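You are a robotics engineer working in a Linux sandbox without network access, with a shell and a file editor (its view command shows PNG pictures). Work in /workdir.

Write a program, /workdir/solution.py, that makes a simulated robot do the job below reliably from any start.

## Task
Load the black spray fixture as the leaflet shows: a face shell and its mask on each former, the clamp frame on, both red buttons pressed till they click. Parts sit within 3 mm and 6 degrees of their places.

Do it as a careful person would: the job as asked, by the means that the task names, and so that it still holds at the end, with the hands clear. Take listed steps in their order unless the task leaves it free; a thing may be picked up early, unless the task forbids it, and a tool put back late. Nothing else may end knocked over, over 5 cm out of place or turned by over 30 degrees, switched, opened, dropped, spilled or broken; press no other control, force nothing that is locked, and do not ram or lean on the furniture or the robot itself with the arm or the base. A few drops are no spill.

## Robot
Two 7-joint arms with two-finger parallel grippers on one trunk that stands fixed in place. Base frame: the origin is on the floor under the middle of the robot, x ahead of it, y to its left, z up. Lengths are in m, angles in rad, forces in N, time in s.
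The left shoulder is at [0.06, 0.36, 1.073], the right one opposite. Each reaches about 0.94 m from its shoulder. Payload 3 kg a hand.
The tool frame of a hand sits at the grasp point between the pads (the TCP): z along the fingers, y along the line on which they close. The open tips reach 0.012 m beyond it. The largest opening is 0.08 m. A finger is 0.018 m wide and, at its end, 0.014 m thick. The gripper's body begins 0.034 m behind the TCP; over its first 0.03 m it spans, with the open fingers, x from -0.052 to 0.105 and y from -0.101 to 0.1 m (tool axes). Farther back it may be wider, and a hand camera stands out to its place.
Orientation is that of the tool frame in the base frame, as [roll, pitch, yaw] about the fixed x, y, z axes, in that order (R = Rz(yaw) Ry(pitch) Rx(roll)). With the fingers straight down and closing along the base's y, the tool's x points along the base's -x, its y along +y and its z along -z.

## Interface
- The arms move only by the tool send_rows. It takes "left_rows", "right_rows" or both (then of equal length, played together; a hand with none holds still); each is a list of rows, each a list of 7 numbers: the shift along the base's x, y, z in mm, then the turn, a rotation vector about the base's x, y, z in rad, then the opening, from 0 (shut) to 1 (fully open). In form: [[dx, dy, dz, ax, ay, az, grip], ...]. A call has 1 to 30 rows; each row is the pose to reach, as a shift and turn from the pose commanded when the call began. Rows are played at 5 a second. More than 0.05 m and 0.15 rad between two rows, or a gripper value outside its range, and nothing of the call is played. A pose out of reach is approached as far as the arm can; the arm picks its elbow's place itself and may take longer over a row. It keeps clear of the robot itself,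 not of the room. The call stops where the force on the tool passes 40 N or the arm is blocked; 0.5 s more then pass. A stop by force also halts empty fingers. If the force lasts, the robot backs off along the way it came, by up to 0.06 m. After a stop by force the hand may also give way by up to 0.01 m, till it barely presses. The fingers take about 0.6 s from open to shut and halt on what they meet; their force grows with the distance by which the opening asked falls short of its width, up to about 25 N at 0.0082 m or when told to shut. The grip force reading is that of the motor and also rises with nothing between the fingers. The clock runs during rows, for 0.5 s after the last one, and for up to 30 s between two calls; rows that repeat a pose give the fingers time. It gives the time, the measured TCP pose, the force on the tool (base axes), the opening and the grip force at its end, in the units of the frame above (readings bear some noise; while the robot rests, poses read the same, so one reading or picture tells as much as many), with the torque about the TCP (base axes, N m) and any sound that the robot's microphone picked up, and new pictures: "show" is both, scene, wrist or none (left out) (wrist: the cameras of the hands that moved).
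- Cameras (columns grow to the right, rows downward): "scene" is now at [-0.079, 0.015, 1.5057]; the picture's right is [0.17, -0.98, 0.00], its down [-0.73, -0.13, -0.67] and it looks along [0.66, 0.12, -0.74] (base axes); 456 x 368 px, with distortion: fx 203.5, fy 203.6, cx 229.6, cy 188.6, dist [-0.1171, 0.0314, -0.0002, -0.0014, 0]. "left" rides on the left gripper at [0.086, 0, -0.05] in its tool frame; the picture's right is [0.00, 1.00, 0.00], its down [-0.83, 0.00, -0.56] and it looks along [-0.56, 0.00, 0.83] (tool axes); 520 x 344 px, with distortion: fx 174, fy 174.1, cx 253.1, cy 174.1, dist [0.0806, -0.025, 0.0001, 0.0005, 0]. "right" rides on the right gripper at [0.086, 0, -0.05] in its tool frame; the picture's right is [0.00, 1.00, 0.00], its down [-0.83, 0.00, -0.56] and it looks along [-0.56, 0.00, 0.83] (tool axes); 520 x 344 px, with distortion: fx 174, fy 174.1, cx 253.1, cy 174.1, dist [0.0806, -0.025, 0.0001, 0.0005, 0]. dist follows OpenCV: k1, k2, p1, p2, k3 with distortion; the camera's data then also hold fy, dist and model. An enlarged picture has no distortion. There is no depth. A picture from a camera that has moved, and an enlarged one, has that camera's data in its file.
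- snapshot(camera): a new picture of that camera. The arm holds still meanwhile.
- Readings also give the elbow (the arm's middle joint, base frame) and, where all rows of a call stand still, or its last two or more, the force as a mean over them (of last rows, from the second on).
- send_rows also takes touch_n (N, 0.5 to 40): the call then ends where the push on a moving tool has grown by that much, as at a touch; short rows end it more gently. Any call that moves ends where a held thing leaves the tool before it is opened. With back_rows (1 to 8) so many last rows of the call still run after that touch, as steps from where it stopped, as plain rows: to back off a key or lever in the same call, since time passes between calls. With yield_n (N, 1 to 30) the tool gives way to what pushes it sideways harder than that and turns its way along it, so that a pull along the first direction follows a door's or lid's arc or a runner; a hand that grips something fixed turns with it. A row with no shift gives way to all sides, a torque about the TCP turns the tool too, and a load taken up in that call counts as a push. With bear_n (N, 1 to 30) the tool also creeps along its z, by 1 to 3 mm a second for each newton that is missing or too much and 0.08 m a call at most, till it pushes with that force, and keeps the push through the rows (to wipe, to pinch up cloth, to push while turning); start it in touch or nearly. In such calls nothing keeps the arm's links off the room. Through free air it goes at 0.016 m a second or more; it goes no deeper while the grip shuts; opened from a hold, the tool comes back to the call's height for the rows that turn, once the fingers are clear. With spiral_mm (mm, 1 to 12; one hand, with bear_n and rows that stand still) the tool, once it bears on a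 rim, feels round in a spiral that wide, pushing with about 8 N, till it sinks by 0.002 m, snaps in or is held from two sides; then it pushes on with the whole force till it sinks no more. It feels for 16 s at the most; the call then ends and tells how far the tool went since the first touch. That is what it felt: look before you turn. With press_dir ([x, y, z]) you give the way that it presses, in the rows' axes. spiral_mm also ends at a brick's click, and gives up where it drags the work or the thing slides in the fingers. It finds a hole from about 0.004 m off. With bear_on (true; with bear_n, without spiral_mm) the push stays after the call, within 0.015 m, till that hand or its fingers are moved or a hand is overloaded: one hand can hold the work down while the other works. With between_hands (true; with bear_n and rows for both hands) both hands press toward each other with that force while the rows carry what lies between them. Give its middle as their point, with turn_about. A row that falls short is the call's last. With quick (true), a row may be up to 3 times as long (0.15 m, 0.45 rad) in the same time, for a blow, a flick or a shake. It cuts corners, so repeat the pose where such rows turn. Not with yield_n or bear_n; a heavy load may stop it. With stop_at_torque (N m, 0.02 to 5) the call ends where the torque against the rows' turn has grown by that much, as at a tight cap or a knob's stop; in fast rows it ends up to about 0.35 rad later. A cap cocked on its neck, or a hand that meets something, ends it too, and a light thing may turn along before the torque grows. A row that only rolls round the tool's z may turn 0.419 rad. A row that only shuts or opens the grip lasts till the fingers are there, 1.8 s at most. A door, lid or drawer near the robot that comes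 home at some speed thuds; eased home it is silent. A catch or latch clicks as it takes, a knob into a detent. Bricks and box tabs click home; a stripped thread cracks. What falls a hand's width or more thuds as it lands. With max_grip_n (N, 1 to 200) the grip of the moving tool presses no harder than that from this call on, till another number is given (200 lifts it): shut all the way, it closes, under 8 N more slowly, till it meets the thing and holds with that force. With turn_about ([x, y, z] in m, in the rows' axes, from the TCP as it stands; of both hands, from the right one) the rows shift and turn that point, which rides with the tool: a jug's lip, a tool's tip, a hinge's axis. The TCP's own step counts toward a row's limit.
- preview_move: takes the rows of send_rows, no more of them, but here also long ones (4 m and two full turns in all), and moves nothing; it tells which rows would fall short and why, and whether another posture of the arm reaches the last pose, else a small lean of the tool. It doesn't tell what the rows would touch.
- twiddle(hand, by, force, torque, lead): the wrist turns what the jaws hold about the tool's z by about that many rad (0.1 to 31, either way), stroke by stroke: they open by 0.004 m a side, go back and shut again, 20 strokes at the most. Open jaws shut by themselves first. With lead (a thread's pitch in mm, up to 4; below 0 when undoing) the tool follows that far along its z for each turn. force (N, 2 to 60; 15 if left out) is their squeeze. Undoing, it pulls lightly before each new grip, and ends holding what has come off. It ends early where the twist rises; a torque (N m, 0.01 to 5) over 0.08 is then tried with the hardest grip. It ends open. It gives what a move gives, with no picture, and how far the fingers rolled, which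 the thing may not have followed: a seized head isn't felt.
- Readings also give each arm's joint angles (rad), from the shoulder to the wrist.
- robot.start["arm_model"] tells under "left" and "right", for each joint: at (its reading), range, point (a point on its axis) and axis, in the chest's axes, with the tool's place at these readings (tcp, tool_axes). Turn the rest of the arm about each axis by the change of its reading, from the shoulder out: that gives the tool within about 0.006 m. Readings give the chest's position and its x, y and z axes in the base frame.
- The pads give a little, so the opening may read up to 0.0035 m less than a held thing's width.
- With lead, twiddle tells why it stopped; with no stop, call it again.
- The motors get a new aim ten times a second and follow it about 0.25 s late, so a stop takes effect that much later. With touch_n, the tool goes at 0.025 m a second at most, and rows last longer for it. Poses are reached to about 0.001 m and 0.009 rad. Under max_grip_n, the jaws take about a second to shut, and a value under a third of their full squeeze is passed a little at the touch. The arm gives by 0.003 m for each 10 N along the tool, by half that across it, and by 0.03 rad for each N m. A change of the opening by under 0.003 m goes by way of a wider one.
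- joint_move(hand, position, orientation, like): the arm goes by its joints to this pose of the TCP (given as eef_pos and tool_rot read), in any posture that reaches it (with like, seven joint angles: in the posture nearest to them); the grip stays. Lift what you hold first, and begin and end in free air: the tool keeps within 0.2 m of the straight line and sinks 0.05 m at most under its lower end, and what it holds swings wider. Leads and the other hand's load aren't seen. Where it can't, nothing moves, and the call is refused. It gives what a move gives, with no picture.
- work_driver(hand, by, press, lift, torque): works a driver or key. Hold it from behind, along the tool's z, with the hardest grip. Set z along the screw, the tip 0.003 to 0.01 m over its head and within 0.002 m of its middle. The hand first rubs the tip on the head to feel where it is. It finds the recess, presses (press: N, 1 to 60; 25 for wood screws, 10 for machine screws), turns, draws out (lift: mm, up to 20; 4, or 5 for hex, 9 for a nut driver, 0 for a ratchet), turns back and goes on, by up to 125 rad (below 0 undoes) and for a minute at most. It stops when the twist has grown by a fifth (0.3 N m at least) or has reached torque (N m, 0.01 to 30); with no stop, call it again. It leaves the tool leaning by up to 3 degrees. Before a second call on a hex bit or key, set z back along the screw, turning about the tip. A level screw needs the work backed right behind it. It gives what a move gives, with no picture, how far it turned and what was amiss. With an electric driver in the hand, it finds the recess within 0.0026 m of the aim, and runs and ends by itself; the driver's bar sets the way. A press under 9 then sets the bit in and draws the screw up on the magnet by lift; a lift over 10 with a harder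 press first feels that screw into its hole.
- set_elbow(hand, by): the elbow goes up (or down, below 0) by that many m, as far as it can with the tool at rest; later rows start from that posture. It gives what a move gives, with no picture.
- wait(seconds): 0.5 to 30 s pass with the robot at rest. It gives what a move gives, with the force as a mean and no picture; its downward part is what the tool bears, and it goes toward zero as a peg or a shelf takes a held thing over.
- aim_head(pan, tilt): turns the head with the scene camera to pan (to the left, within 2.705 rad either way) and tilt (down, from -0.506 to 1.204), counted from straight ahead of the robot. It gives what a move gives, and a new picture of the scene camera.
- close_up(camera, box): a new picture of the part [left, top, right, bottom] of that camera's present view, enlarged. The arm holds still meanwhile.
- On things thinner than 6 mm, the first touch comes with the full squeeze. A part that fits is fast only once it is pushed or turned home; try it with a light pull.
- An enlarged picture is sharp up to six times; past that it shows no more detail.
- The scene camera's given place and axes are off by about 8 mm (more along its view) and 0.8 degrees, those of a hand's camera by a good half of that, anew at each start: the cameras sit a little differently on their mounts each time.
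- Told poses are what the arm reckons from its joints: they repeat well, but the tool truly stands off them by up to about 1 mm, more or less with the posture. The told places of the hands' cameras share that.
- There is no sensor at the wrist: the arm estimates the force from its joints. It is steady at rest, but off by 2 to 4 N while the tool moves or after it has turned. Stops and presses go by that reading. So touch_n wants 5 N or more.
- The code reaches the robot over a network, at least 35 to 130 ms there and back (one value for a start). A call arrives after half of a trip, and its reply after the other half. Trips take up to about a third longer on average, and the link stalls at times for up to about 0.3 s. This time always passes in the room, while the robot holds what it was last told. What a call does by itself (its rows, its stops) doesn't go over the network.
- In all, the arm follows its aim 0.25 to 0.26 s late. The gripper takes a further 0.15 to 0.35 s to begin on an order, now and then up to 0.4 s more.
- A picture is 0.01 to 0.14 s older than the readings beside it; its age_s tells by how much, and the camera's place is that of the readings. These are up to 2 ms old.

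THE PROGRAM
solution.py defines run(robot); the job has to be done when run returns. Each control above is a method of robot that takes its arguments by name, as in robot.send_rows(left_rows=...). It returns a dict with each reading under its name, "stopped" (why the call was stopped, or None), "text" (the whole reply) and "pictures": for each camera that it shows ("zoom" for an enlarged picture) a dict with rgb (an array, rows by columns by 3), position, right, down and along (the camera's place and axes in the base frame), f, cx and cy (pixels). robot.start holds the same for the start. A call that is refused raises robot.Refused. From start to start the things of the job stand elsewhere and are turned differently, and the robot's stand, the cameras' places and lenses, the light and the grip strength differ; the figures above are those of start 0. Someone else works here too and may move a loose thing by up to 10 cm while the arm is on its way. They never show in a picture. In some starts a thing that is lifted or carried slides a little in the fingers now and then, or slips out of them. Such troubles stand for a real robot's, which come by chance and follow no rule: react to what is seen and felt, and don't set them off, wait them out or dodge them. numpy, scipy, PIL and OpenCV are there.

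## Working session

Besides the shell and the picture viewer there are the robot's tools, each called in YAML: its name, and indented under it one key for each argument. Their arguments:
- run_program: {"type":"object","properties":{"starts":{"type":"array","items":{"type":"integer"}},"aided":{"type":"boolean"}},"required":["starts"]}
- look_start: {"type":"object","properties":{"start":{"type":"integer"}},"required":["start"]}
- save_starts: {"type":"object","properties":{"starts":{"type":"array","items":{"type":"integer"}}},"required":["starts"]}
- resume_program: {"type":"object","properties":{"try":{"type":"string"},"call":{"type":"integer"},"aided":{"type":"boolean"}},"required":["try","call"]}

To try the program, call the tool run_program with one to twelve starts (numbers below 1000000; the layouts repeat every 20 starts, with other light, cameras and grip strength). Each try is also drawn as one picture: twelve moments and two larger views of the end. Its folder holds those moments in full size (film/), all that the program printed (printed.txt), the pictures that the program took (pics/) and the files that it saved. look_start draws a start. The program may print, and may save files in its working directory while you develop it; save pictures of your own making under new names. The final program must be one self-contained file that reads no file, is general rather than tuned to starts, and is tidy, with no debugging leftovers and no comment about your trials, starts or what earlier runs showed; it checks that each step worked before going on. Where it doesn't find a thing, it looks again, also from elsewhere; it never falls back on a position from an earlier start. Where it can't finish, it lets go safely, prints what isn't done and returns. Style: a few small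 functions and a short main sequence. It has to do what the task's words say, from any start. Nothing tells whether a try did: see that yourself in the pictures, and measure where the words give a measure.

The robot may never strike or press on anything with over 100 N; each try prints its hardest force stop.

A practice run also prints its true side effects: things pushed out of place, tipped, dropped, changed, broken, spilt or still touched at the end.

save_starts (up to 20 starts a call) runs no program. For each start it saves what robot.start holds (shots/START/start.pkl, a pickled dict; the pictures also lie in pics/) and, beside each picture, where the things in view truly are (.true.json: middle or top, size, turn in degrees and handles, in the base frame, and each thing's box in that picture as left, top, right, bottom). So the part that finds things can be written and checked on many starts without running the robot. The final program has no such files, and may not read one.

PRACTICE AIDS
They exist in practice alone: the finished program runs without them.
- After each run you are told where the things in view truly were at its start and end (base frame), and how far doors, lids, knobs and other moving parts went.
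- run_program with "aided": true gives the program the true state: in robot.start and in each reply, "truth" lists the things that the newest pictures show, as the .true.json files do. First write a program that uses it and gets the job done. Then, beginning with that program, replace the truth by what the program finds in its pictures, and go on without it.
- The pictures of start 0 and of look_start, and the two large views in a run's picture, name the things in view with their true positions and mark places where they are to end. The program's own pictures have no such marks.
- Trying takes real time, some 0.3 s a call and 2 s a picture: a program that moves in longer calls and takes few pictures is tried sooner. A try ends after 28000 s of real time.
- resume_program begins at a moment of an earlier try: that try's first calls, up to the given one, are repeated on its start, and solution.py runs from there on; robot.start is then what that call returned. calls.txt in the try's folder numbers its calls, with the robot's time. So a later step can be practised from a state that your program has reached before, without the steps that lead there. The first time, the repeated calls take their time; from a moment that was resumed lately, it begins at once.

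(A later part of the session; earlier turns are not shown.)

```bash
cd /workdir/dev; wc -l src/*; cat src/a_shapes.py src/b_vision.py
```

```text
  282 src/a_shapes.py
  172 src/b_vision.py
   95 src/c_arm.py
  166 src/d_bench.py
  152 src/e_parts.py
  203 src/f_handle.py
   80 src/g_job.py
 1150 total
"""Load the spray fixture: face shells, masks, clamp frame and the two red buttons.

Things are found by fitting the edges of their shapes to pictures. A held part and the
fixture are measured in the same picture, so camera and arm errors cancel when it is seated.

Frames: z is up in all of them. The fixture's origin is the middle of its plate's top, with x
toward the formers' brows and y along the row. A seated part has the fixture's axes and its
origin at its foot. A hand's origin is the TCP, with y along the jaws and the camera at -x.
"""
from dataclasses import dataclass, replace
from functools import lru_cache, partial
from itertools import product

import cv2
import numpy as np
from numpy.linalg import inv, norm
from scipy.ndimage import gaussian_filter1d, maximum_filter
from scipy.spatial import ConvexHull
from scipy.spatial.transform import Rotation

MM = 0.001


class Trouble(Exception):
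    """A step did not work."""


# ---------------------------------------------------------------- poses

def pose(place=(0, 0, 0), yaw=0.0, tilt=(0, 0)):
    T = np.eye(4)
    T[:3, :3] = (Rotation.from_rotvec([*tilt, 0]) * Rotation.from_rotvec([0, 0, yaw])).as_matrix()
    T[:3, 3] = place
    return T


def nudge(v):
    """The pose for a shift v[:3] and a rotation vector v[3:]."""
    T = pose(v[:3])
    T[:3, :3] = Rotation.from_rotvec(v[3:6]).as_matrix()
    return T


def raised(T, height):
    return pose((0, 0, height)) @ T


def backed(T, distance):
    return T @ pose((0, 0, distance))


def apply(T, points):
    return np.asarray(points) @ T[:3, :3].T + T[:3, 3]


def unit(v):
    return v / (norm(v, axis=-1, keepdims=True) + 1e-12)


def wrap(angle):
    return (angle + np.pi) % (2 * np.pi) - np.pi


def yaw_of(T):
    return np.arctan2(T[1, 0] - T[0, 1], T[0, 0] + T[1, 1])


def tilt_of(T):
    return Rotation.from_matrix((T @ pose(yaw=-yaw_of(T)))[:3, :3]).as_rotvec()[:2]


def apart(A, B):
    return norm(A[:2, 3] - B[:2, 3])


# ---------------------------------------------------------------- shapes (drawn in mm)

def circle(r, x=0, y=0):
    a = np.linspace(0, 2 * np.pi, 24, endpoint=False)
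    return np.c_[x + r * np.cos(a), y + r * np.sin(a)]


def rect(xs, ys):
    (x0, x1), (y0, y1) = sorted(xs), sorted(ys)
    return np.array([[x0, y0], [x1, y0], [x1, y1], [x0, y1]], float)


def face(r, y=0):
    """The outline of formers and shells: a triangle with corners of radius r."""
    side = np.pi / 2 + CHEEK
    corners = ((11.5, 9.7, 0, side), (-13.5, 0, side, 2 * np.pi - side), (11.5, -9.7, -side, 0))
    return np.array([(cx + r * np.cos(a), y + cy + r * np.sin(a))
                     for cx, cy, a0, a1 in corners for a in np.linspace(a0, a1, 7)])


def loft(*layers):
    """A convex solid through outlines at rising heights; a single layer is a drawn line."""
    return np.array([np.c_[outline, np.full(len(outline), z)] for outline, z in layers]) * MM


def prism(outline, z0, z1):
    return loft((outline, z0), (outline, z1))


def peg(r, x, y, height, chamfer, rise):
    return loft((circle(r, x, y), 0), (circle(r, x, y), height - rise), (circle(r - chamfer, x, y), height))


class Shape:
    """Convex solids and lines drawn on them, with sample points along all their edges."""

    def __init__(self, solids, lines=(), step=2 * MM):
        edges = []
        for number, S in enumerate([*solids, *lines]):
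            after, up = np.roll(S, -1, 1), np.broadcast_to([0, 0, 1.0], S[:1].shape)
            side = unit(np.cross(after[:-1] - S[:-1] + after[1:] - S[1:], S[1:] - S[:-1]))
            faces = np.concatenate([-up, side, up])
            for group in ((S, after, faces[:-1], faces[1:]), (S[:-1], S[1:], side, np.roll(side, 1, 1))):
                edges.append(np.insert(np.concatenate(group, 2).reshape(-1, 12), 12, number, 1))
        edges = np.vstack(edges)
        length = norm(edges[:, 3:6] - edges[:, :3], axis=1)
        count = np.ceil(length / step).astype(int).clip(1)
        along = np.concatenate([(np.arange(n) + 0.5) / n for n in count])[:, None]
        a, b, self.face1, self.face2, owner = np.split(np.repeat(edges, count, 0), [3, 6, 9, 12], 1)
        self.points, self.tangent, self.owner = a + along * (b - a), unit(b - a), owner[:, 0]
        self.weight = np.repeat(length / count, count) * np.where(self.owner < len(solids), 1, 3)
        self.sharp = (self.face1 * self.face2).sum(1) < 0.86
        self.corners = np.vstack([S.reshape(-1, 3) for S in solids])
        self.middle = (self.corners.min(0) + self.corners.max(0)) / 2
        self.half, self.radius = self.corners[:, :2].max(0), norm(self.corners[:, :2], axis=1).max()
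        middles = np.array([S.mean((0, 1)) for S in (*solids, *lines)])[self.owner.astype(int)]
        self.inside = (0.6 * self.points + 0.4 * middles)[self.owner < len(solids)]
        self.hulls = [np.unique(ConvexHull(S.reshape(-1, 3)).equations.round(6), axis=0) for S in solids]

    def hides(self, eye, points, owner=-1):
        """Which points lie behind one of the solids (other than their owner), seen from the eye."""
        hidden = np.zeros(len(points), bool)
        for number, H in enumerate(self.hulls):
            start, end = (p @ H[:, :3].T + H[:, 3] + 0.1 * MM for p in (eye, points))
            cross = start / (start - end + 1e-15)
            enter = np.where(start > end, cross, 0).max(1).clip(0)
            leave = np.where(start <= end, cross, 1).min(1).clip(None, 1)
            hidden |= (enter < leave) & (owner != number)
        return hidden

    def seen(self, eye):
        """The samples on creases and on the silhouette that the eye sees."""
        front1, front2 = ((f * (eye - self.points)).sum(1) > 0 for f in (self.face1, self.face2))
        i = np.flatnonzero((front1 != front2) | (front1 & self.sharp))
        return i[~self.hides(eye, self.points[i], self.owner[i])]

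    def moved(self, A, B):
        """The longest way that a corner goes from pose A to pose B."""
        return norm(apply(A, self.corners) - apply(B, self.corners), axis=1).max()

    def gap(self, points):
        """How far the nearest of these points is outside the solids, at least."""
        beyond = np.maximum(points - self.corners.max(0), self.corners.min(0) - points).max(1)
        near = points[beyond < 30 * MM]
        return min((near @ H[:, :3].T + H[:, 3]).max(1).min() for H in self.hulls) if len(near) else beyond.min()


CHEEK = np.arctan2(9.7, 25)            # slant of a shell's sides
FORMERS = (102, 34, -34, -102)         # y of the formers, from the left
POSTS = (152, -152)
BOTH = (1, -1)

FIXTURE = Shape(
    [prism(rect((-54.8, 54.8), (-169.6, 169.6)), -12, 0)]
    + [loft((face(9.5, y), 0), (face(9.5, y), 6.4), (face(7, y), 10.2)) for y in FORMERS]
    + [peg(r, x, y, 30, 1.2, 2.5) for y in FORMERS for r, x in ((4.1, 41), (2.7, -41))]
    + [peg(4, 0, y, 45, 1.3, 1.7) for y in POSTS])
BOOTH = Shape([prism(rect((0, 420), (0, 500)), 0, 310)], step=8 * MM)
LEAFLET = Shape(
    [loft((rect((0, 193), (-210, 210)), 0), (rect((144, 147), (-210, 210)), 265))],
    [np.array([[(0.48 * v - 1, y, 0.88 * v) for v, y in rect(vs, (y0, y0 + 100))]]) * MM
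     for vs in ((6, 139), (139, 271)) for y0 in (-200, -100, 0, 100)], step=8 * MM)


@lru_cache(None)
def hand_shape(opening_mm):
    """Fingers, gripper body, camera and wrist."""
    half, solids = opening_mm / 2, []
    for s in BOTH:
        tip, knee, root = (rect((-w, w), (s * (half + a), s * (half + b)))
                           for w, a, b in ((9, 0, 14.5), (10, 8, 15), (10.5, 12, 26.5)))
        solids += [prism(tip, -12, 7), loft((knee, 7), (root, 26)), prism(root, 26, 36)]
    solids += [loft((rect((-20, 20), (-101, 101)), 34), (rect((-32, 32), (-103, 103)), 125)),
               prism(rect((27, 52), (-17, 17)), 44, 90), prism(circle(52), 125, 300)]
    return Shape(solids, step=1.5 * MM)


CAMERA_BOX = Shape([prism(rect((-107, -68), (-16, 16)), 34, 75)], step=4 * MM)


def hand_points(opening):
    return np.vstack([hand_shape(round(opening / MM)).points, CAMERA_BOX.points])


def mask_shape(holes):
    solids = [prism(rect((-33.9, 33.9), (-26.1, 26.1)), 13.6, 14.8)]
    solids += [loft(*((rect((-30, 30), (s * 24.8, s * y)), z) for y, z in ((26.3, 2.5), (26.3, 13.7), (25.8, 14.65))))
               for s in BOTH]
    solids += [prism(circle(8, s * 41), 0, 22) for s in BOTH]
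    bores = [loft((circle(r, x), z)) for r, x in ((4.3, 41), (2.9, -41)) for z in (0, 22)]
    return Shape(solids, bores + [loft((hole, z)) for hole in holes for z in (13.6, 14.8)])


def tray_shape(dx, dy):
    """The rim and the paper liner of a tray with these half sizes."""
    def wall(half, length, axes):
        return [loft(*((rect((s * (half - a), s * (half - b)), (8 - length, length - 8))[::axes, ::axes], z)
                       for a, b, z in ((7, 7.6, 2), (0, 5, 14)))) for s in BOTH]

    return Shape(wall(dx, dy, 1) + wall(dy, dx, -1), [loft((rect((16 - dx, dx - 16), (16 - dy, dy - 16)), 4))], 4 * MM)


@dataclass(eq=False)
class Grasp:
    pose: np.ndarray       # of the hand, in the part's frame
    width: float
    lean: float
    flaw: float


def grasps(spots, z, waist, width, flaw=0.0, leans=(0, -0.8, 0.8, np.pi)):
    """Grasps at (x, y, yaw) with the TCP at height z, each both ways round and leaning about the waist's height."""
    return [Grasp(backed(pose(np.array([x, y, waist]) * MM, yaw + flip) @ pose(tilt=(0, lean)), (z - waist) * MM),
                  width * MM, abs(lean), flaw + min(5 * abs(lean), 4))
            for x, y, yaw in spots for flip in (0, np.pi) for lean in leans]


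@dataclass(eq=False)
class Kind:
    name: str
    count: int
    shape: Shape
    colour: tuple          # logarithms of red and of blue over green
    symmetry: int = 1      # turns about z that leave it the same
    lies_at: float = 0     # usual height of its foot over the bench when loose
    seat: float = 0        # height of its foot over the fixture's plate when seated
    stroke: float = 0      # way from meeting its pins, former or posts down to the seat
    grasps: tuple = ()


SQUARE, FLAT = np.pi / 2, (0, np.pi)
CHEEKS = [(6.4, -s * 2, s * CHEEK) for s in BOTH]
SHELL = Kind(
    "face shell", 4,
    Shape([prism(face(12.4), 0, 13.2),
           loft((face(12.4), 13.2), (face(11.6), 15.3), (face(10.2), 16.5), (face(8), 17))], [loft((face(10.4), 0))]),
    colour=(0, 0), lies_at=4 * MM, stroke=10 * MM,
    grasps=grasps(CHEEKS, 16, 8.5, 43) + grasps([(-1, 0, SQUARE)], 16, 8.5, 50, 0.5)
    + grasps(CHEEKS, 23, 8.5, 43, 2, FLAT) + grasps([(-1, 0, SQUARE)], 23, 8.5, 50, 2.5, FLAT)
    + grasps([(11.5, 0, 0)], 16, 8.5, 44, 3) + grasps([(-1, s * 4.8, SQUARE + s * CHEEK) for s in BOTH], 16, 8.5, 51.5, 3))
EYE_MASK = Kind(
    "brass eye mask", 2, mask_shape([circle(5.9, 9, s * 9) for s in BOTH]),
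    colour=(0.17, -0.85), lies_at=4 * MM, seat=4.3 * MM, stroke=25.7 * MM,
    grasps=grasps([(0, s * 19.5, SQUARE) for s in BOTH], 19, 12.5, 68, 0, (0, -0.2, 0.2, -0.8, 0.8, np.pi))
    + grasps([(0, 0, 0)], 17, 10, 52.6, 0.5)
    + grasps([(s * 41, 0, k * np.pi / 4) for s in BOTH for k in (1, 2, 3)], 28, 12.5, 16, 4, FLAT))
MOUTH_MASK = replace(EYE_MASK, name="steel mouth mask", shape=mask_shape([circle(8.5, -10)]), colour=(0, 0))
FRAME = Kind(
    "clamp frame", 1,
    Shape([prism(rect((s * 22.6, s * 31), (-139.7, 139.7)), 0, 14) for s in BOTH]
          + [prism(rect((-22.6, 22.6), (s * 132, s * 139.7)), 0, 14) for s in BOTH]
          + [prism(circle(13, 0, y), 0, 14) for y in POSTS],
          [loft((circle(4.35, 0, y), 14)) for y in POSTS]),
    colour=(-0.38, 0.33), symmetry=2, lies_at=12 * MM, seat=19 * MM, stroke=26 * MM,
    grasps=grasps([(0, 0, SQUARE)], 15, 7, 62, 0, [0]) + grasps([(s * 26.8, 0, SQUARE) for s in BOTH], 15, 7, 8.4, 1, [0])
    + grasps([(0, s * 20, SQUARE) for s in BOTH], 19, 7, 62, 3, [0]))
BUTTON = Kind(
    "red button", 2, Shape([peg(12, 0, 0, 22, 3, 3)], [loft((circle(4.3), 0))]),
    colour=(1.2, 0.1), symmetry=16, seat=34.5 * MM, stroke=10.5 * MM,
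    grasps=grasps([(0, 0, k * np.pi / 8) for k in range(8)], 18, 11, 24))
TRAYS = [Kind("tray", 1, tray_shape(*half), colour=(0.05, -1.15), symmetry=2) for half in ((130, 95), (95, 77.5))]
KINDS = (*TRAYS, SHELL, EYE_MASK, MOUTH_MASK, FRAME, BUTTON)

# What the leaflet shows, in its order: each part with the y of its place on the fixture.
STEPS = ([(SHELL, y) for y in FORMERS] + [(EYE_MASK, y) for y in FORMERS[:2]]
         + [(MOUTH_MASK, y) for y in FORMERS[2:]] + [(FRAME, 0)] + [(BUTTON, y) for y in POSTS])


# ---------------------------------------------------------------- seeing

WIDTHS = (2, 1.4, 1, 0.7, 0.5, 0.35, 0.25)


class View:
    """A picture with its camera's corrected pose, and the (shape, camera from shape) in the way."""

    def __init__(self, picture, correction=np.eye(4), blockers=()):
        self.rgb = picture["rgb"].astype(np.float32)
        self.size = np.array(self.rgb.shape[1::-1])
        self.f, self.centre = picture["f"], np.array([picture["cx"], picture["cy"]])
        self.dist = picture.get("dist", (0, 0))[:2]
        self.told = pose(picture["position"])
        axes = np.array([picture[k] for k in ("right", "down", "along")]).T
        self.told[:3, :3] = Rotation.from_matrix(axes).as_matrix()
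        self.pose, self.blockers = self.told @ correction, list(blockers)
        self.heed = np.ones((*self.rgb.shape[:2], 1), np.float32)

    def pixels(self, points):
        """Where points given in the camera's frame show."""
        xy = points[..., :2] / np.maximum(points[..., 2:], 1e-4)
        r2 = np.minimum((xy ** 2).sum(-1, keepdims=True), 3.5)
        return xy * (1 + self.dist[0] * r2 + self.dist[1] * r2 ** 2) * self.f + self.centre

    def project(self, shape, T, most, others=()):
        """Evenly spread visible edge samples of a shape at T (camera from shape): index, pixel, direction."""
        i = shape.seen(inv(T)[:3, 3])
        uv = self.pixels(apply(T, shape.points[i]))
        i = i[((uv > 3) & (uv < self.size - 4)).all(1)]
        run = np.cumsum(shape.weight[i])
        if len(i):
            i = i[np.searchsorted(run, np.linspace(0, run[-1], min(most, len(i)), endpoint=False))]
        for other, where in [*self.blockers, *((s, inv(self.pose) @ w) for s, w in others)]:
            i = i[~other.hides(inv(where)[:3, 3], apply(inv(where) @ T, shape.points[i]))]
        uv = self.pixels(apply(T, shape.points[i]))
        return i, uv, unit(self.pixels(apply(T, shape.points[i] + 0.1 * MM * shape.tangent[i])) - uv)

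    def ignore(self, things):
        """Pay no heed to the edges of known things."""
        for shape, T in things:
            T = inv(self.pose) @ T
            for uv in self.project(shape, T, 3000)[1]:
                cv2.circle(self.heed, tuple(uv.round().astype(int)), int(2.5 * MM * self.f / norm(T[:3, 3])) + 1, 0, -1)

    def colour(self, shape, T):
        """The logarithms of red and of blue over green where a shape stands."""
        uv = self.pixels(apply(inv(self.pose) @ T, shape.inside))
        uv = uv[((uv > 0) & (uv < self.size - 1)).all(1)]
        if not len(uv):
            return np.inf
        red, green, blue = np.log(sample(self.rgb, uv[None])[0] + 6).T
        return np.median([red - green, blue - green], axis=1)


def sample(image, uv):
    flat = uv.reshape(len(uv), -1, 2).astype(np.float32)
    return cv2.remap(image, flat, None, cv2.INTER_LINEAR).reshape(*uv.shape[:-1], -1)


def doubled(direction):
    dx, dy = direction.T
    return np.c_[dx * dx - dy * dy, 2 * dx * dy]


@lru_cache(8)
def edge_field(view, blur):
    """Per pixel the edge's direction as (cos, sin) of twice its angle, of length 1 where it is clear."""
    smooth = cv2.GaussianBlur(view.rgb, (0, 0), blur)
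    gx, gy = (cv2.Sobel(smooth, cv2.CV_32F, k, 1 - k) * blur / 8 for k in (1, 0))
    faint = (0.015 * (smooth.mean(2) + 12)) ** 2
    field = np.dstack([(gy * gy - gx * gx).sum(2), (-2 * gx * gy).sum(2)])
    return view.heed * field / ((gx * gx + gy * gy).sum(2) + faint)[..., None]


def search(view, shape, around, span, step, yaws, keep=1, tumble=np.eye(4)):
    """The poses within span (x, y) of a pose where the shape's edges best match an enlarged picture."""
    T, turns = inv(view.pose) @ around, [pose(yaw=yaw) @ tumble for yaw in yaws]
    field = edge_field(view, max(0.8, 0.5 * step * view.f / T[2, 3]))
    grid = np.stack(np.meshgrid(*(np.arange(-s, s + step, step) for s in span), 0), -1)[:, :, 0]
    lens = np.array([[view.f, 0, view.centre[0]], [0, view.f, view.centre[1]], [0, 0, 1]])
    shifts = (lens @ T[:3, :3] @ grid.reshape(-1, 3).T).astype(np.float32)
    scores = np.zeros((len(yaws), shifts.shape[1]))
    for score, turn in zip(scores, turns):
        i, _, direction = view.project(shape, T @ turn, 90)
        if len(i) > 15:
            points = (lens @ apply(T @ turn, shape.points[i]).T).astype(np.float32)
            u, v, w = (np.add.outer(shift, point) for shift, point in zip(shifts, points))
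            met = cv2.remap(field, u / w, v / w, cv2.INTER_NEAREST)
            score[:] = met.reshape(len(u), -1) @ doubled(direction).ravel().astype(np.float32) / len(i)
    best = scores.max(0).reshape(grid.shape[:2])
    peaks = np.flatnonzero(best == cv2.dilate(best, np.ones((9, 9))))
    peaks = peaks[np.argsort(-best.ravel()[peaks])][:keep]
    return [(best.flat[k], around @ pose(grid.reshape(-1, 3)[k]) @ turns[scores[:, k].argmax()]) for k in peaks]


def edges_across(view, uv, direction, reach):
    """Offsets (pixels) and strengths (0 to 1) of the edges met along each sample's normal."""
    steps, normal = np.arange(-reach - 3, reach + 4), direction[:, ::-1] * [1, -1]
    grid = (uv[:, None, None] + steps[:, None, None] * normal[:, None, None]
            + np.arange(-3, 4, 1.5)[:, None] * direction[:, None, None])
    profile = sample(view.rgb, grid.clip(0, view.size - 1)).mean(2)
    slope = norm(gaussian_filter1d(profile, 0.9, 1, order=1), axis=2)
    before, here, after = slope[:, 2:-4], slope[:, 3:-3], slope[:, 4:-2]
    offset = steps[3:-3] + np.clip(0.5 * (before - after) / (before - 2 * here + after - 1e-9), -0.5, 0.5)
    contrast = here / (profile[:, 3:-3].mean(2) + 12)
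    return offset, ((here > before) & (here >= after)) * contrast ** 2 / (contrast ** 2 + 0.025 ** 2)


def fit(shape, views, placed, sigma, widths=WIDTHS, others=()):
    """Find the x, within about sigma of 0, for which placed(x) (camera from shape, for each view)
    lays the shape on the pictures' edges. Edges count within the falling widths (mm).
    Also gives the share of the shape's edges that were found."""
    x, prior = np.zeros(len(sigma)), np.diag(np.array(sigma) ** -2.0)
    for width in np.array(widths) * MM:
        moved, rows = [placed(x + d) for d in 1e-5 * np.eye(len(x))], []
        for k, (view, T) in enumerate(zip(views, placed(x))):
            i, uv, direction = view.project(shape, T, 600, others)
            if len(i) > 10:
                scale = apply(T, shape.points[i])[:, 2:] / view.f
                normal = direction[:, ::-1] * [1, -1] * scale
                slopes = [((view.pixels(apply(m[k], shape.points[i])) - uv) * normal).sum(1) / 1e-5 for m in moved]
                offset, strength = edges_across(view, uv, direction, int(np.clip(2.5 * width / scale.mean(), 4, 50)))
                rows.append((np.transpose(slopes), offset * scale, strength, np.maximum(width, 0.7 * scale)))
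        if not rows:
            return x, 0.0
        dx = np.zeros(len(x))
        for _ in range(8):
            H, g, found = prior.copy(), -prior @ x, []
            for J, offset, strength, spread in rows:
                pull = strength * np.exp(-0.5 * ((offset - (J @ dx)[:, None]) / spread) ** 2)
                total = pull.sum(1)
                found.append(total / (total + 0.2))
                weighted = J.T * found[-1] / spread[:, 0] ** 2 * min(0.25, 12 / len(J))
                H, g = H + weighted @ J, g + weighted @ ((pull * offset).sum(1) / (total + 1e-9))
            dx = np.linalg.solve(H, g)
        x = x + dx
    return x, np.concatenate(found).mean()


def locate(shape, views, guess, sigma, widths=WIDTHS, others=()):
    """Refine a pose; sigma is its doubt across and along z (m) and in tilt and yaw (rad)."""
    x, found = fit(shape, views, lambda x: [inv(v.pose) @ guess @ nudge(x) for v in views],
                   np.repeat(sigma, (2, 1, 2, 1)), widths, others)
    return guess @ nudge(x), found


def match(view, shape, T, others=(), blur=0.5 * MM):
    """How well the picture's edges run along those of the shape at T, up to 1."""
    T = inv(view.pose) @ T
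    i, uv, direction = view.project(shape, T, 400, others)
    if len(i) < 15:
        return 0.0
    field = edge_field(view, max(1.0, round(2 * blur * view.f / T[2, 3]) / 2))
    return (sample(field, uv[None])[0] * doubled(direction)).sum(1).mean()


def zoom(robot, name, wide, points, correction, blockers=()):
    """An enlarged view of these points; wide is the camera's whole view as it stands."""
    uv = wide.pixels(apply(inv(wide.pose), points)).clip(0, wide.size)
    middle = (uv.min(0) + uv.max(0)) / 2
    half = np.clip(np.ptp(uv, axis=0) / 2 + 2, wide.size / 12, wide.size / 2)
    middle = middle.clip(half, wide.size - half)
    box = [int(v) for v in (*(middle - half), *(middle + half))]
    return View(robot.close_up(camera=name, box=box)["pictures"]["zoom"], correction, blockers)


def patch(T, dx, dy, dz=25 * MM):
    """The corners of a box that stands on a pose."""
    return apply(T, [(s * dx, t * dy, z) for s in BOTH for t in BOTH for z in (0, dz)])
```

```bash
cd /workdir/dev; cat src/c_arm.py src/d_bench.py
```

```text
# ---------------------------------------------------------------- arms

FULL_OPENING = 0.08
WRIST_RISE, WRIST_SETBACK, ARM_REACH = 0.207, 0.088, 0.705


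class Arm:
    """One arm, with its hand's measured pose (at), the opening asked of its jaws, and its camera."""

    def __init__(self, robot, side):
        self.robot, self.side = robot, side
        model = robot.start["arm_model"][side]
        self.shoulder = np.add(robot.start["chest position"], model["point"][0])
        self.roll_range = np.sort(np.multiply(model["range"][6], np.sign(model["axis"][6][2])))
        self.opening, self.clicks = FULL_OPENING, 0
        self.read(robot.start)
        self.wide = View(robot.start["pictures"][side])
        self.mount, self.correction = inv(self.at) @ self.wide.told, np.eye(4)

    def read(self, reply):
        self.at = pose(reply[self.side + "_eef_pos"])
        self.at[:3, :3] = Rotation.from_euler("xyz", reply[self.side + "_tool_rot"]).as_matrix() * [-1, 1, -1]
        self.width, self.force = reply[self.side + "_gripper_width"], np.array(reply[self.side + "_ft_force"])
        self.reply = reply
        self.clicks += any(sound in reply["text"] for sound in ("click", "snap"))

    def roll(self, T):
        """The bearing of a pose from the shoulder, and the wrist's roll that it needs."""
        dx, dy, _ = T[:3, 3] - self.shoulder
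        bearing, middle = np.arctan2(dy, dx), self.roll_range.mean()
        return bearing, middle + wrap(yaw_of(T) - bearing - middle)

    def roll_margin(self, T):
        return np.ptp(self.roll_range) / 2 - abs(self.roll(T)[1] - self.roll_range.mean())

    def stretch(self, T):
        """The distance from the shoulder to the wrist."""
        dx, dy, dz = apply(T, (0, 0, WRIST_RISE)) - self.shoulder
        return np.hypot(np.hypot(dx, dy) - WRIST_SETBACK, dz)

    def reaches(self, T):
        return 0.24 < self.stretch(T) < ARM_REACH and self.roll_margin(T) > -0.25 and T[2, 2] > 0.6

    def path(self, start, goals, step):
        """Poses at most a step apart that lead through the goals, turning the way the wrist can."""
        stops = [np.r_[T[:3, 3], sum(self.roll(T)), tilt_of(T)] for T in (start, *goals)]
        poses = []
        for a, b in zip(stops, stops[1:]):
            count = int(max(norm((b - a)[:3]) / step, norm((b - a)[3:]) / 0.13)) + 1
            poses += [pose(v[:3], v[3], v[4:]) for v in np.linspace(a, b, count + 1)[1:]]
        return poses

    def send(self, poses, **options):
        """Play the poses as rows; tells whether the hand got to the last one."""
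        rows = [[*((T - self.at)[:3, 3] / MM), *Rotation.from_matrix(T[:3, :3] @ self.at[:3, :3].T).as_rotvec(),
                 self.opening / FULL_OPENING] for T in poses]
        self.read(self.robot.send_rows(**{self.side + "_rows": np.array(rows).tolist()}, **options))
        return not self.reply["stopped"] and norm((self.at - poses[-1])[:3, 3]) < 10 * MM

    def move(self, *goals, step=0.035, **options):
        """Go through the goals; False if the move was stopped or keeps falling short."""
        poses = self.path(self.at, goals, step)
        for first in range(0, len(poses), 22):
            leg = poses[first:first + 22]
            if not self.send(leg, **options):
                if self.reply["stopped"] or not self.send(self.path(self.at, leg[-1:], step)[:22], **options):
                    return False
        return True

    def go(self, *goals, **options):
        if not self.move(*goals, **options):
            raise Trouble(f"the {self.side} arm was stopped ({self.reply['stopped']})")

    def settle(self, goal, radius):
        """Go to a nearby pose, taking up what the joints fall short by at this radius round the hand."""
        for _ in range(5):
            self.go(goal, step=8 * MM)
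            miss = inv(self.at) @ goal
            if norm(miss[:2, 3]) + abs(yaw_of(miss)) * radius < 0.9 * MM:
                return

    def jaws(self, opening):
        self.opening = min(opening, FULL_OPENING)
        self.move(self.at)

    def raise_elbow(self):
        self.read(self.robot.set_elbow(hand=self.side, by=0.2))

    def look(self, points):
        """An enlarged view of these points from the hand's camera."""
        self.wide.pose = self.at @ self.mount @ self.correction
        fingers = (hand_shape(round(self.width / MM)), inv(self.mount @ self.correction))
        return zoom(self.robot, self.side, self.wide, points, self.correction, [fingers])


# ---------------------------------------------------------------- the bench

FIRST_LOOK = pose((0.57, 0.05, 0.762))     # the middle of the arms' common reach, at bench height
CRUISE = FIRST_LOOK[2, 3] + 0.085          # a height of the TCP that clears the loaded fixture


@dataclass(eq=False)
class Part:
    kind: Kind
    pose: np.ndarray
    seated: bool = False


class Bench:
    """The robot and what it knows of the things before it."""

    def __init__(self, robot):
        self.robot = robot
        self.arms = [Arm(robot, "left"), Arm(robot, "right")]
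        self.head, self.head_correction = None, np.eye(4)
        self.fixture, self.furniture, self.parts = None, [], []
        self.wanted, self.hold = None, None     # the part that a hand went for, and the hold on it

    def on_bench(self, x, y, height=0.0, yaw=0.0):
        """A pose beside the fixture, at a height over the bench."""
        return self.fixture @ pose((x, y, height - 12 * MM), yaw)

    def floor(self, T):
        """The height of what lies under a pose: a tray's floor, the mat before the fixture, or the bench."""
        x, y, _ = apply(inv(self.fixture), T[:3, 3])
        in_tray = any((abs(inv(p.pose) @ T)[:2, 3] < p.kind.shape.half).all() for p in self.parts if p.kind in TRAYS)
        return self.on_bench(0, 0, 4 * MM if in_tray else 3 * MM if x < -0.07 and y > -0.19 else 0)[2, 3]

    def places(self, kind, y):
        """The poses in which a part is seated at this y."""
        return [self.fixture @ pose((0, y * MM, kind.seat), 2 * np.pi * k / kind.symmetry) for k in range(kind.symmetry)]

    def sits(self, part, y):
        return any(part.kind.shape.moved(T, part.pose) < 3.5 * MM for T in self.places(part.kind, y))

    def to_do(self):
        return [(kind, y) for kind, y in STEPS if not any(p.seated and p.kind is kind and self.sits(p, y) for p in self.parts)]

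    def loose(self, kind):
        return [p for p in self.parts if p.kind is kind and not p.seated]

    def lacks(self, kind):
        return sum(p.kind is kind for p in self.parts) < kind.count

    def things(self, but=None):
        return [(FIXTURE, self.fixture)] + [(p.kind.shape, p.pose) for p in self.parts if p is not but]

    def seated(self, but=None):
        return [(p.kind.shape, p.pose) for p in self.parts if p.seated and p is not but]

    def overlook(self, points):
        """An enlarged view of these points from the head."""
        self.head.pose = self.head.told @ self.head_correction
        return zoom(self.robot, "scene", self.head, points, self.head_correction)


def clearance(hand, opening, things):
    points = apply(hand, hand_points(opening))
    return min((shape.gap(apply(inv(T), points)) for shape, T in things), default=1.0)


def rest_pose(arm):
    return pose(arm.shoulder + (0.27, np.sign(arm.shoulder[1]) * 0.12, 0.05))


def route(bench, arm, goal, height=0.0):
    """The stops on a way to a pose that crosses at no less than this height, clear of booth and leaflet."""
    start, end = (raised(T, max(0, height - T[2, 3])) for T in (arm.at, goal))
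    hub = np.array([*(arm.shoulder[:2] * (1, 0.5) + (0.42, 0)), min(start[2, 3], end[2, 3])])
    turned = [[], [pose(end[:3, 3], yaw_of(start))], [pose(start[:3, 3], yaw_of(end))],
              [pose(hub, yaw_of(start)), pose(hub, yaw_of(end))]]

    def room(via):
        poses = arm.path(start, [*via, end], 0.04)
        if not all(map(arm.reaches, poses[:-1])):
            return -1.0
        return min(20 * MM, *(clearance(T, FULL_OPENING, bench.furniture) for T in poses))

    return start, *max(turned, key=room), end, goal


def travel(bench, arm, goal):
    """Take the empty hand to a pose, over everything on the bench; beside furniture with the elbow up."""
    if goal[2, 3] < CRUISE + 0.05 and clearance(goal, FULL_OPENING, bench.furniture) < 0.07:
        arm.go(*route(bench, arm, raised(goal, 0.1), CRUISE))
        arm.raise_elbow()
        arm.go(goal, step=0.02)
    else:
        arm.go(*route(bench, arm, goal, CRUISE))


def park(bench, *arms):
    for arm in arms:
        if norm((arm.at - rest_pose(arm))[:3, 3]) > 0.02:
            travel(bench, arm, pose((0.42, np.sign(arm.shoulder[1]) * 0.27, 1.02)))
            arm.go(rest_pose(arm), step=0.045)
            arm.raise_elbow()


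def find_fixture(bench):
    """Turn the head to the bench and find the fixture roughly."""
    for pan, tilt in ((0.1, 0.83), (0.3, 0.7), (-0.1, 0.95)):
        bench.head = View(bench.robot.aim_head(pan=pan, tilt=tilt)["pictures"]["scene"])
        view = bench.overlook(patch(FIRST_LOOK, 0.25, 0.4))
        guesses = search(view, FIXTURE, FIRST_LOOK, (0.2, 0.25), 4 * MM, np.radians(np.arange(-16, 17, 2)), 3)
        fits = [locate(FIXTURE, [view], T, (0.01, 0.02, 0.02, 0.03), (5, 4, 3, 2, 1.5, 1)) for _, T in guesses]
        T, found = max(fits, key=lambda f: f[1])
        if found > 0.55:
            ray = T[:3, 3] - view.pose[:3, 3]
            bench.fixture = pose(T[:3, 3] + ray * (FIRST_LOOK - T)[2, 3] / ray[2], yaw_of(T))
            return
    raise Trouble("the fixture was not found")


def find_furniture(bench):
    """Find the fume booth and the leaflet, which the hands have to keep clear of."""
    bench.furniture = []
    for shape, around, span, turn in ((BOOTH, bench.on_bench(-0.05, 0.5), (0.15, 0.15), 0),
                                      (LEAFLET, bench.on_bench(0.26, -0.08), (0.14, 0.22), 24)):
        near = shape.corners[shape.corners[:, 1] < 0.25]
        view = bench.overlook(np.vstack([apply(pose(c - around[:3, 3]) @ around, near) for c in patch(around, *span, 0)]))
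        guesses = search(view, shape, around, span, 5 * MM, np.radians(np.arange(-turn, turn + 1, 2)), 3)
        T, found = max((locate(shape, [view], T, (0.01, 0.001, 0.002, 0.002 + turn / 800), (6, 4, 3, 2)) for _, T in guesses),
                       key=lambda f: f[1])
        if found < 0.3:
            raise Trouble("the booth or the leaflet was not found")
        bench.furniture.append((shape, T))


def calibrate(bench):
    """View the fixture from several sides to find its pose and how each camera sits on its mount."""
    views, cameras = [], []
    for number, arm in enumerate(bench.arms):
        side = np.sign(arm.shoulder[1])
        for y, yaw, pitch, roll in ((-0.03, 0, 0, 0), (0.05, 1.2, 0, 0), (0.12, 0, 0.4, 0),
                                    (0.05, 0, 0, 0.35), (0.05, -1.2, 0, 0)):
            middle = bench.fixture @ pose((0, y * side, 0))
            travel(bench, arm, middle @ pose((-0.02, 0, 0), yaw * side, (roll * side, pitch)) @ pose((0, 0, 0.135)))
            views.append(arm.look(patch(middle, 0.07, 0.13)))
            cameras.append(number)
            if len(views) == 1:
                yaws = np.radians(np.arange(-4, 5))
                bench.fixture = search(views[0], FIXTURE, bench.fixture, (0.04, 0.04), 2 * MM, yaws)[0][1]
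        park(bench, arm)
    guess, mount = bench.fixture, [5 * MM] * 3 + [0.01] * 3

    def placed(x):
        return [inv(v.told @ nudge(x[6 + 6 * k:])) @ guess @ nudge(x) for v, k in zip(views, cameras)]

    x, found = fit(FIXTURE, views, placed, [0.01] * 3 + [1e-4, 1e-4, 0.02] + 2 * mount,
                   (7, 6, 5, 4, 3, 2, 1.5, 1, 0.7, 0.5, 0.4))
    if found < 0.55:
        raise Trouble("the hand cameras do not show the fixture")
    bench.fixture = guess @ nudge(x)
    for number, arm in enumerate(bench.arms):
        arm.correction = nudge(x[6 + 6 * number:])
    view = bench.overlook(patch(bench.fixture, 0.1, 0.21))
    rough = search(view, FIXTURE, bench.fixture, (0.05, 0.05), 3 * MM, np.radians(np.arange(-3, 4)))[0][1]
    seen, _ = locate(FIXTURE, [view], rough, (0.01, 0.02, 0.02, 0.02), (4, 3, 2, 1.5, 1, 0.7, 0.5))
    bench.head_correction = inv(view.told) @ bench.fixture @ inv(seen) @ view.pose
```

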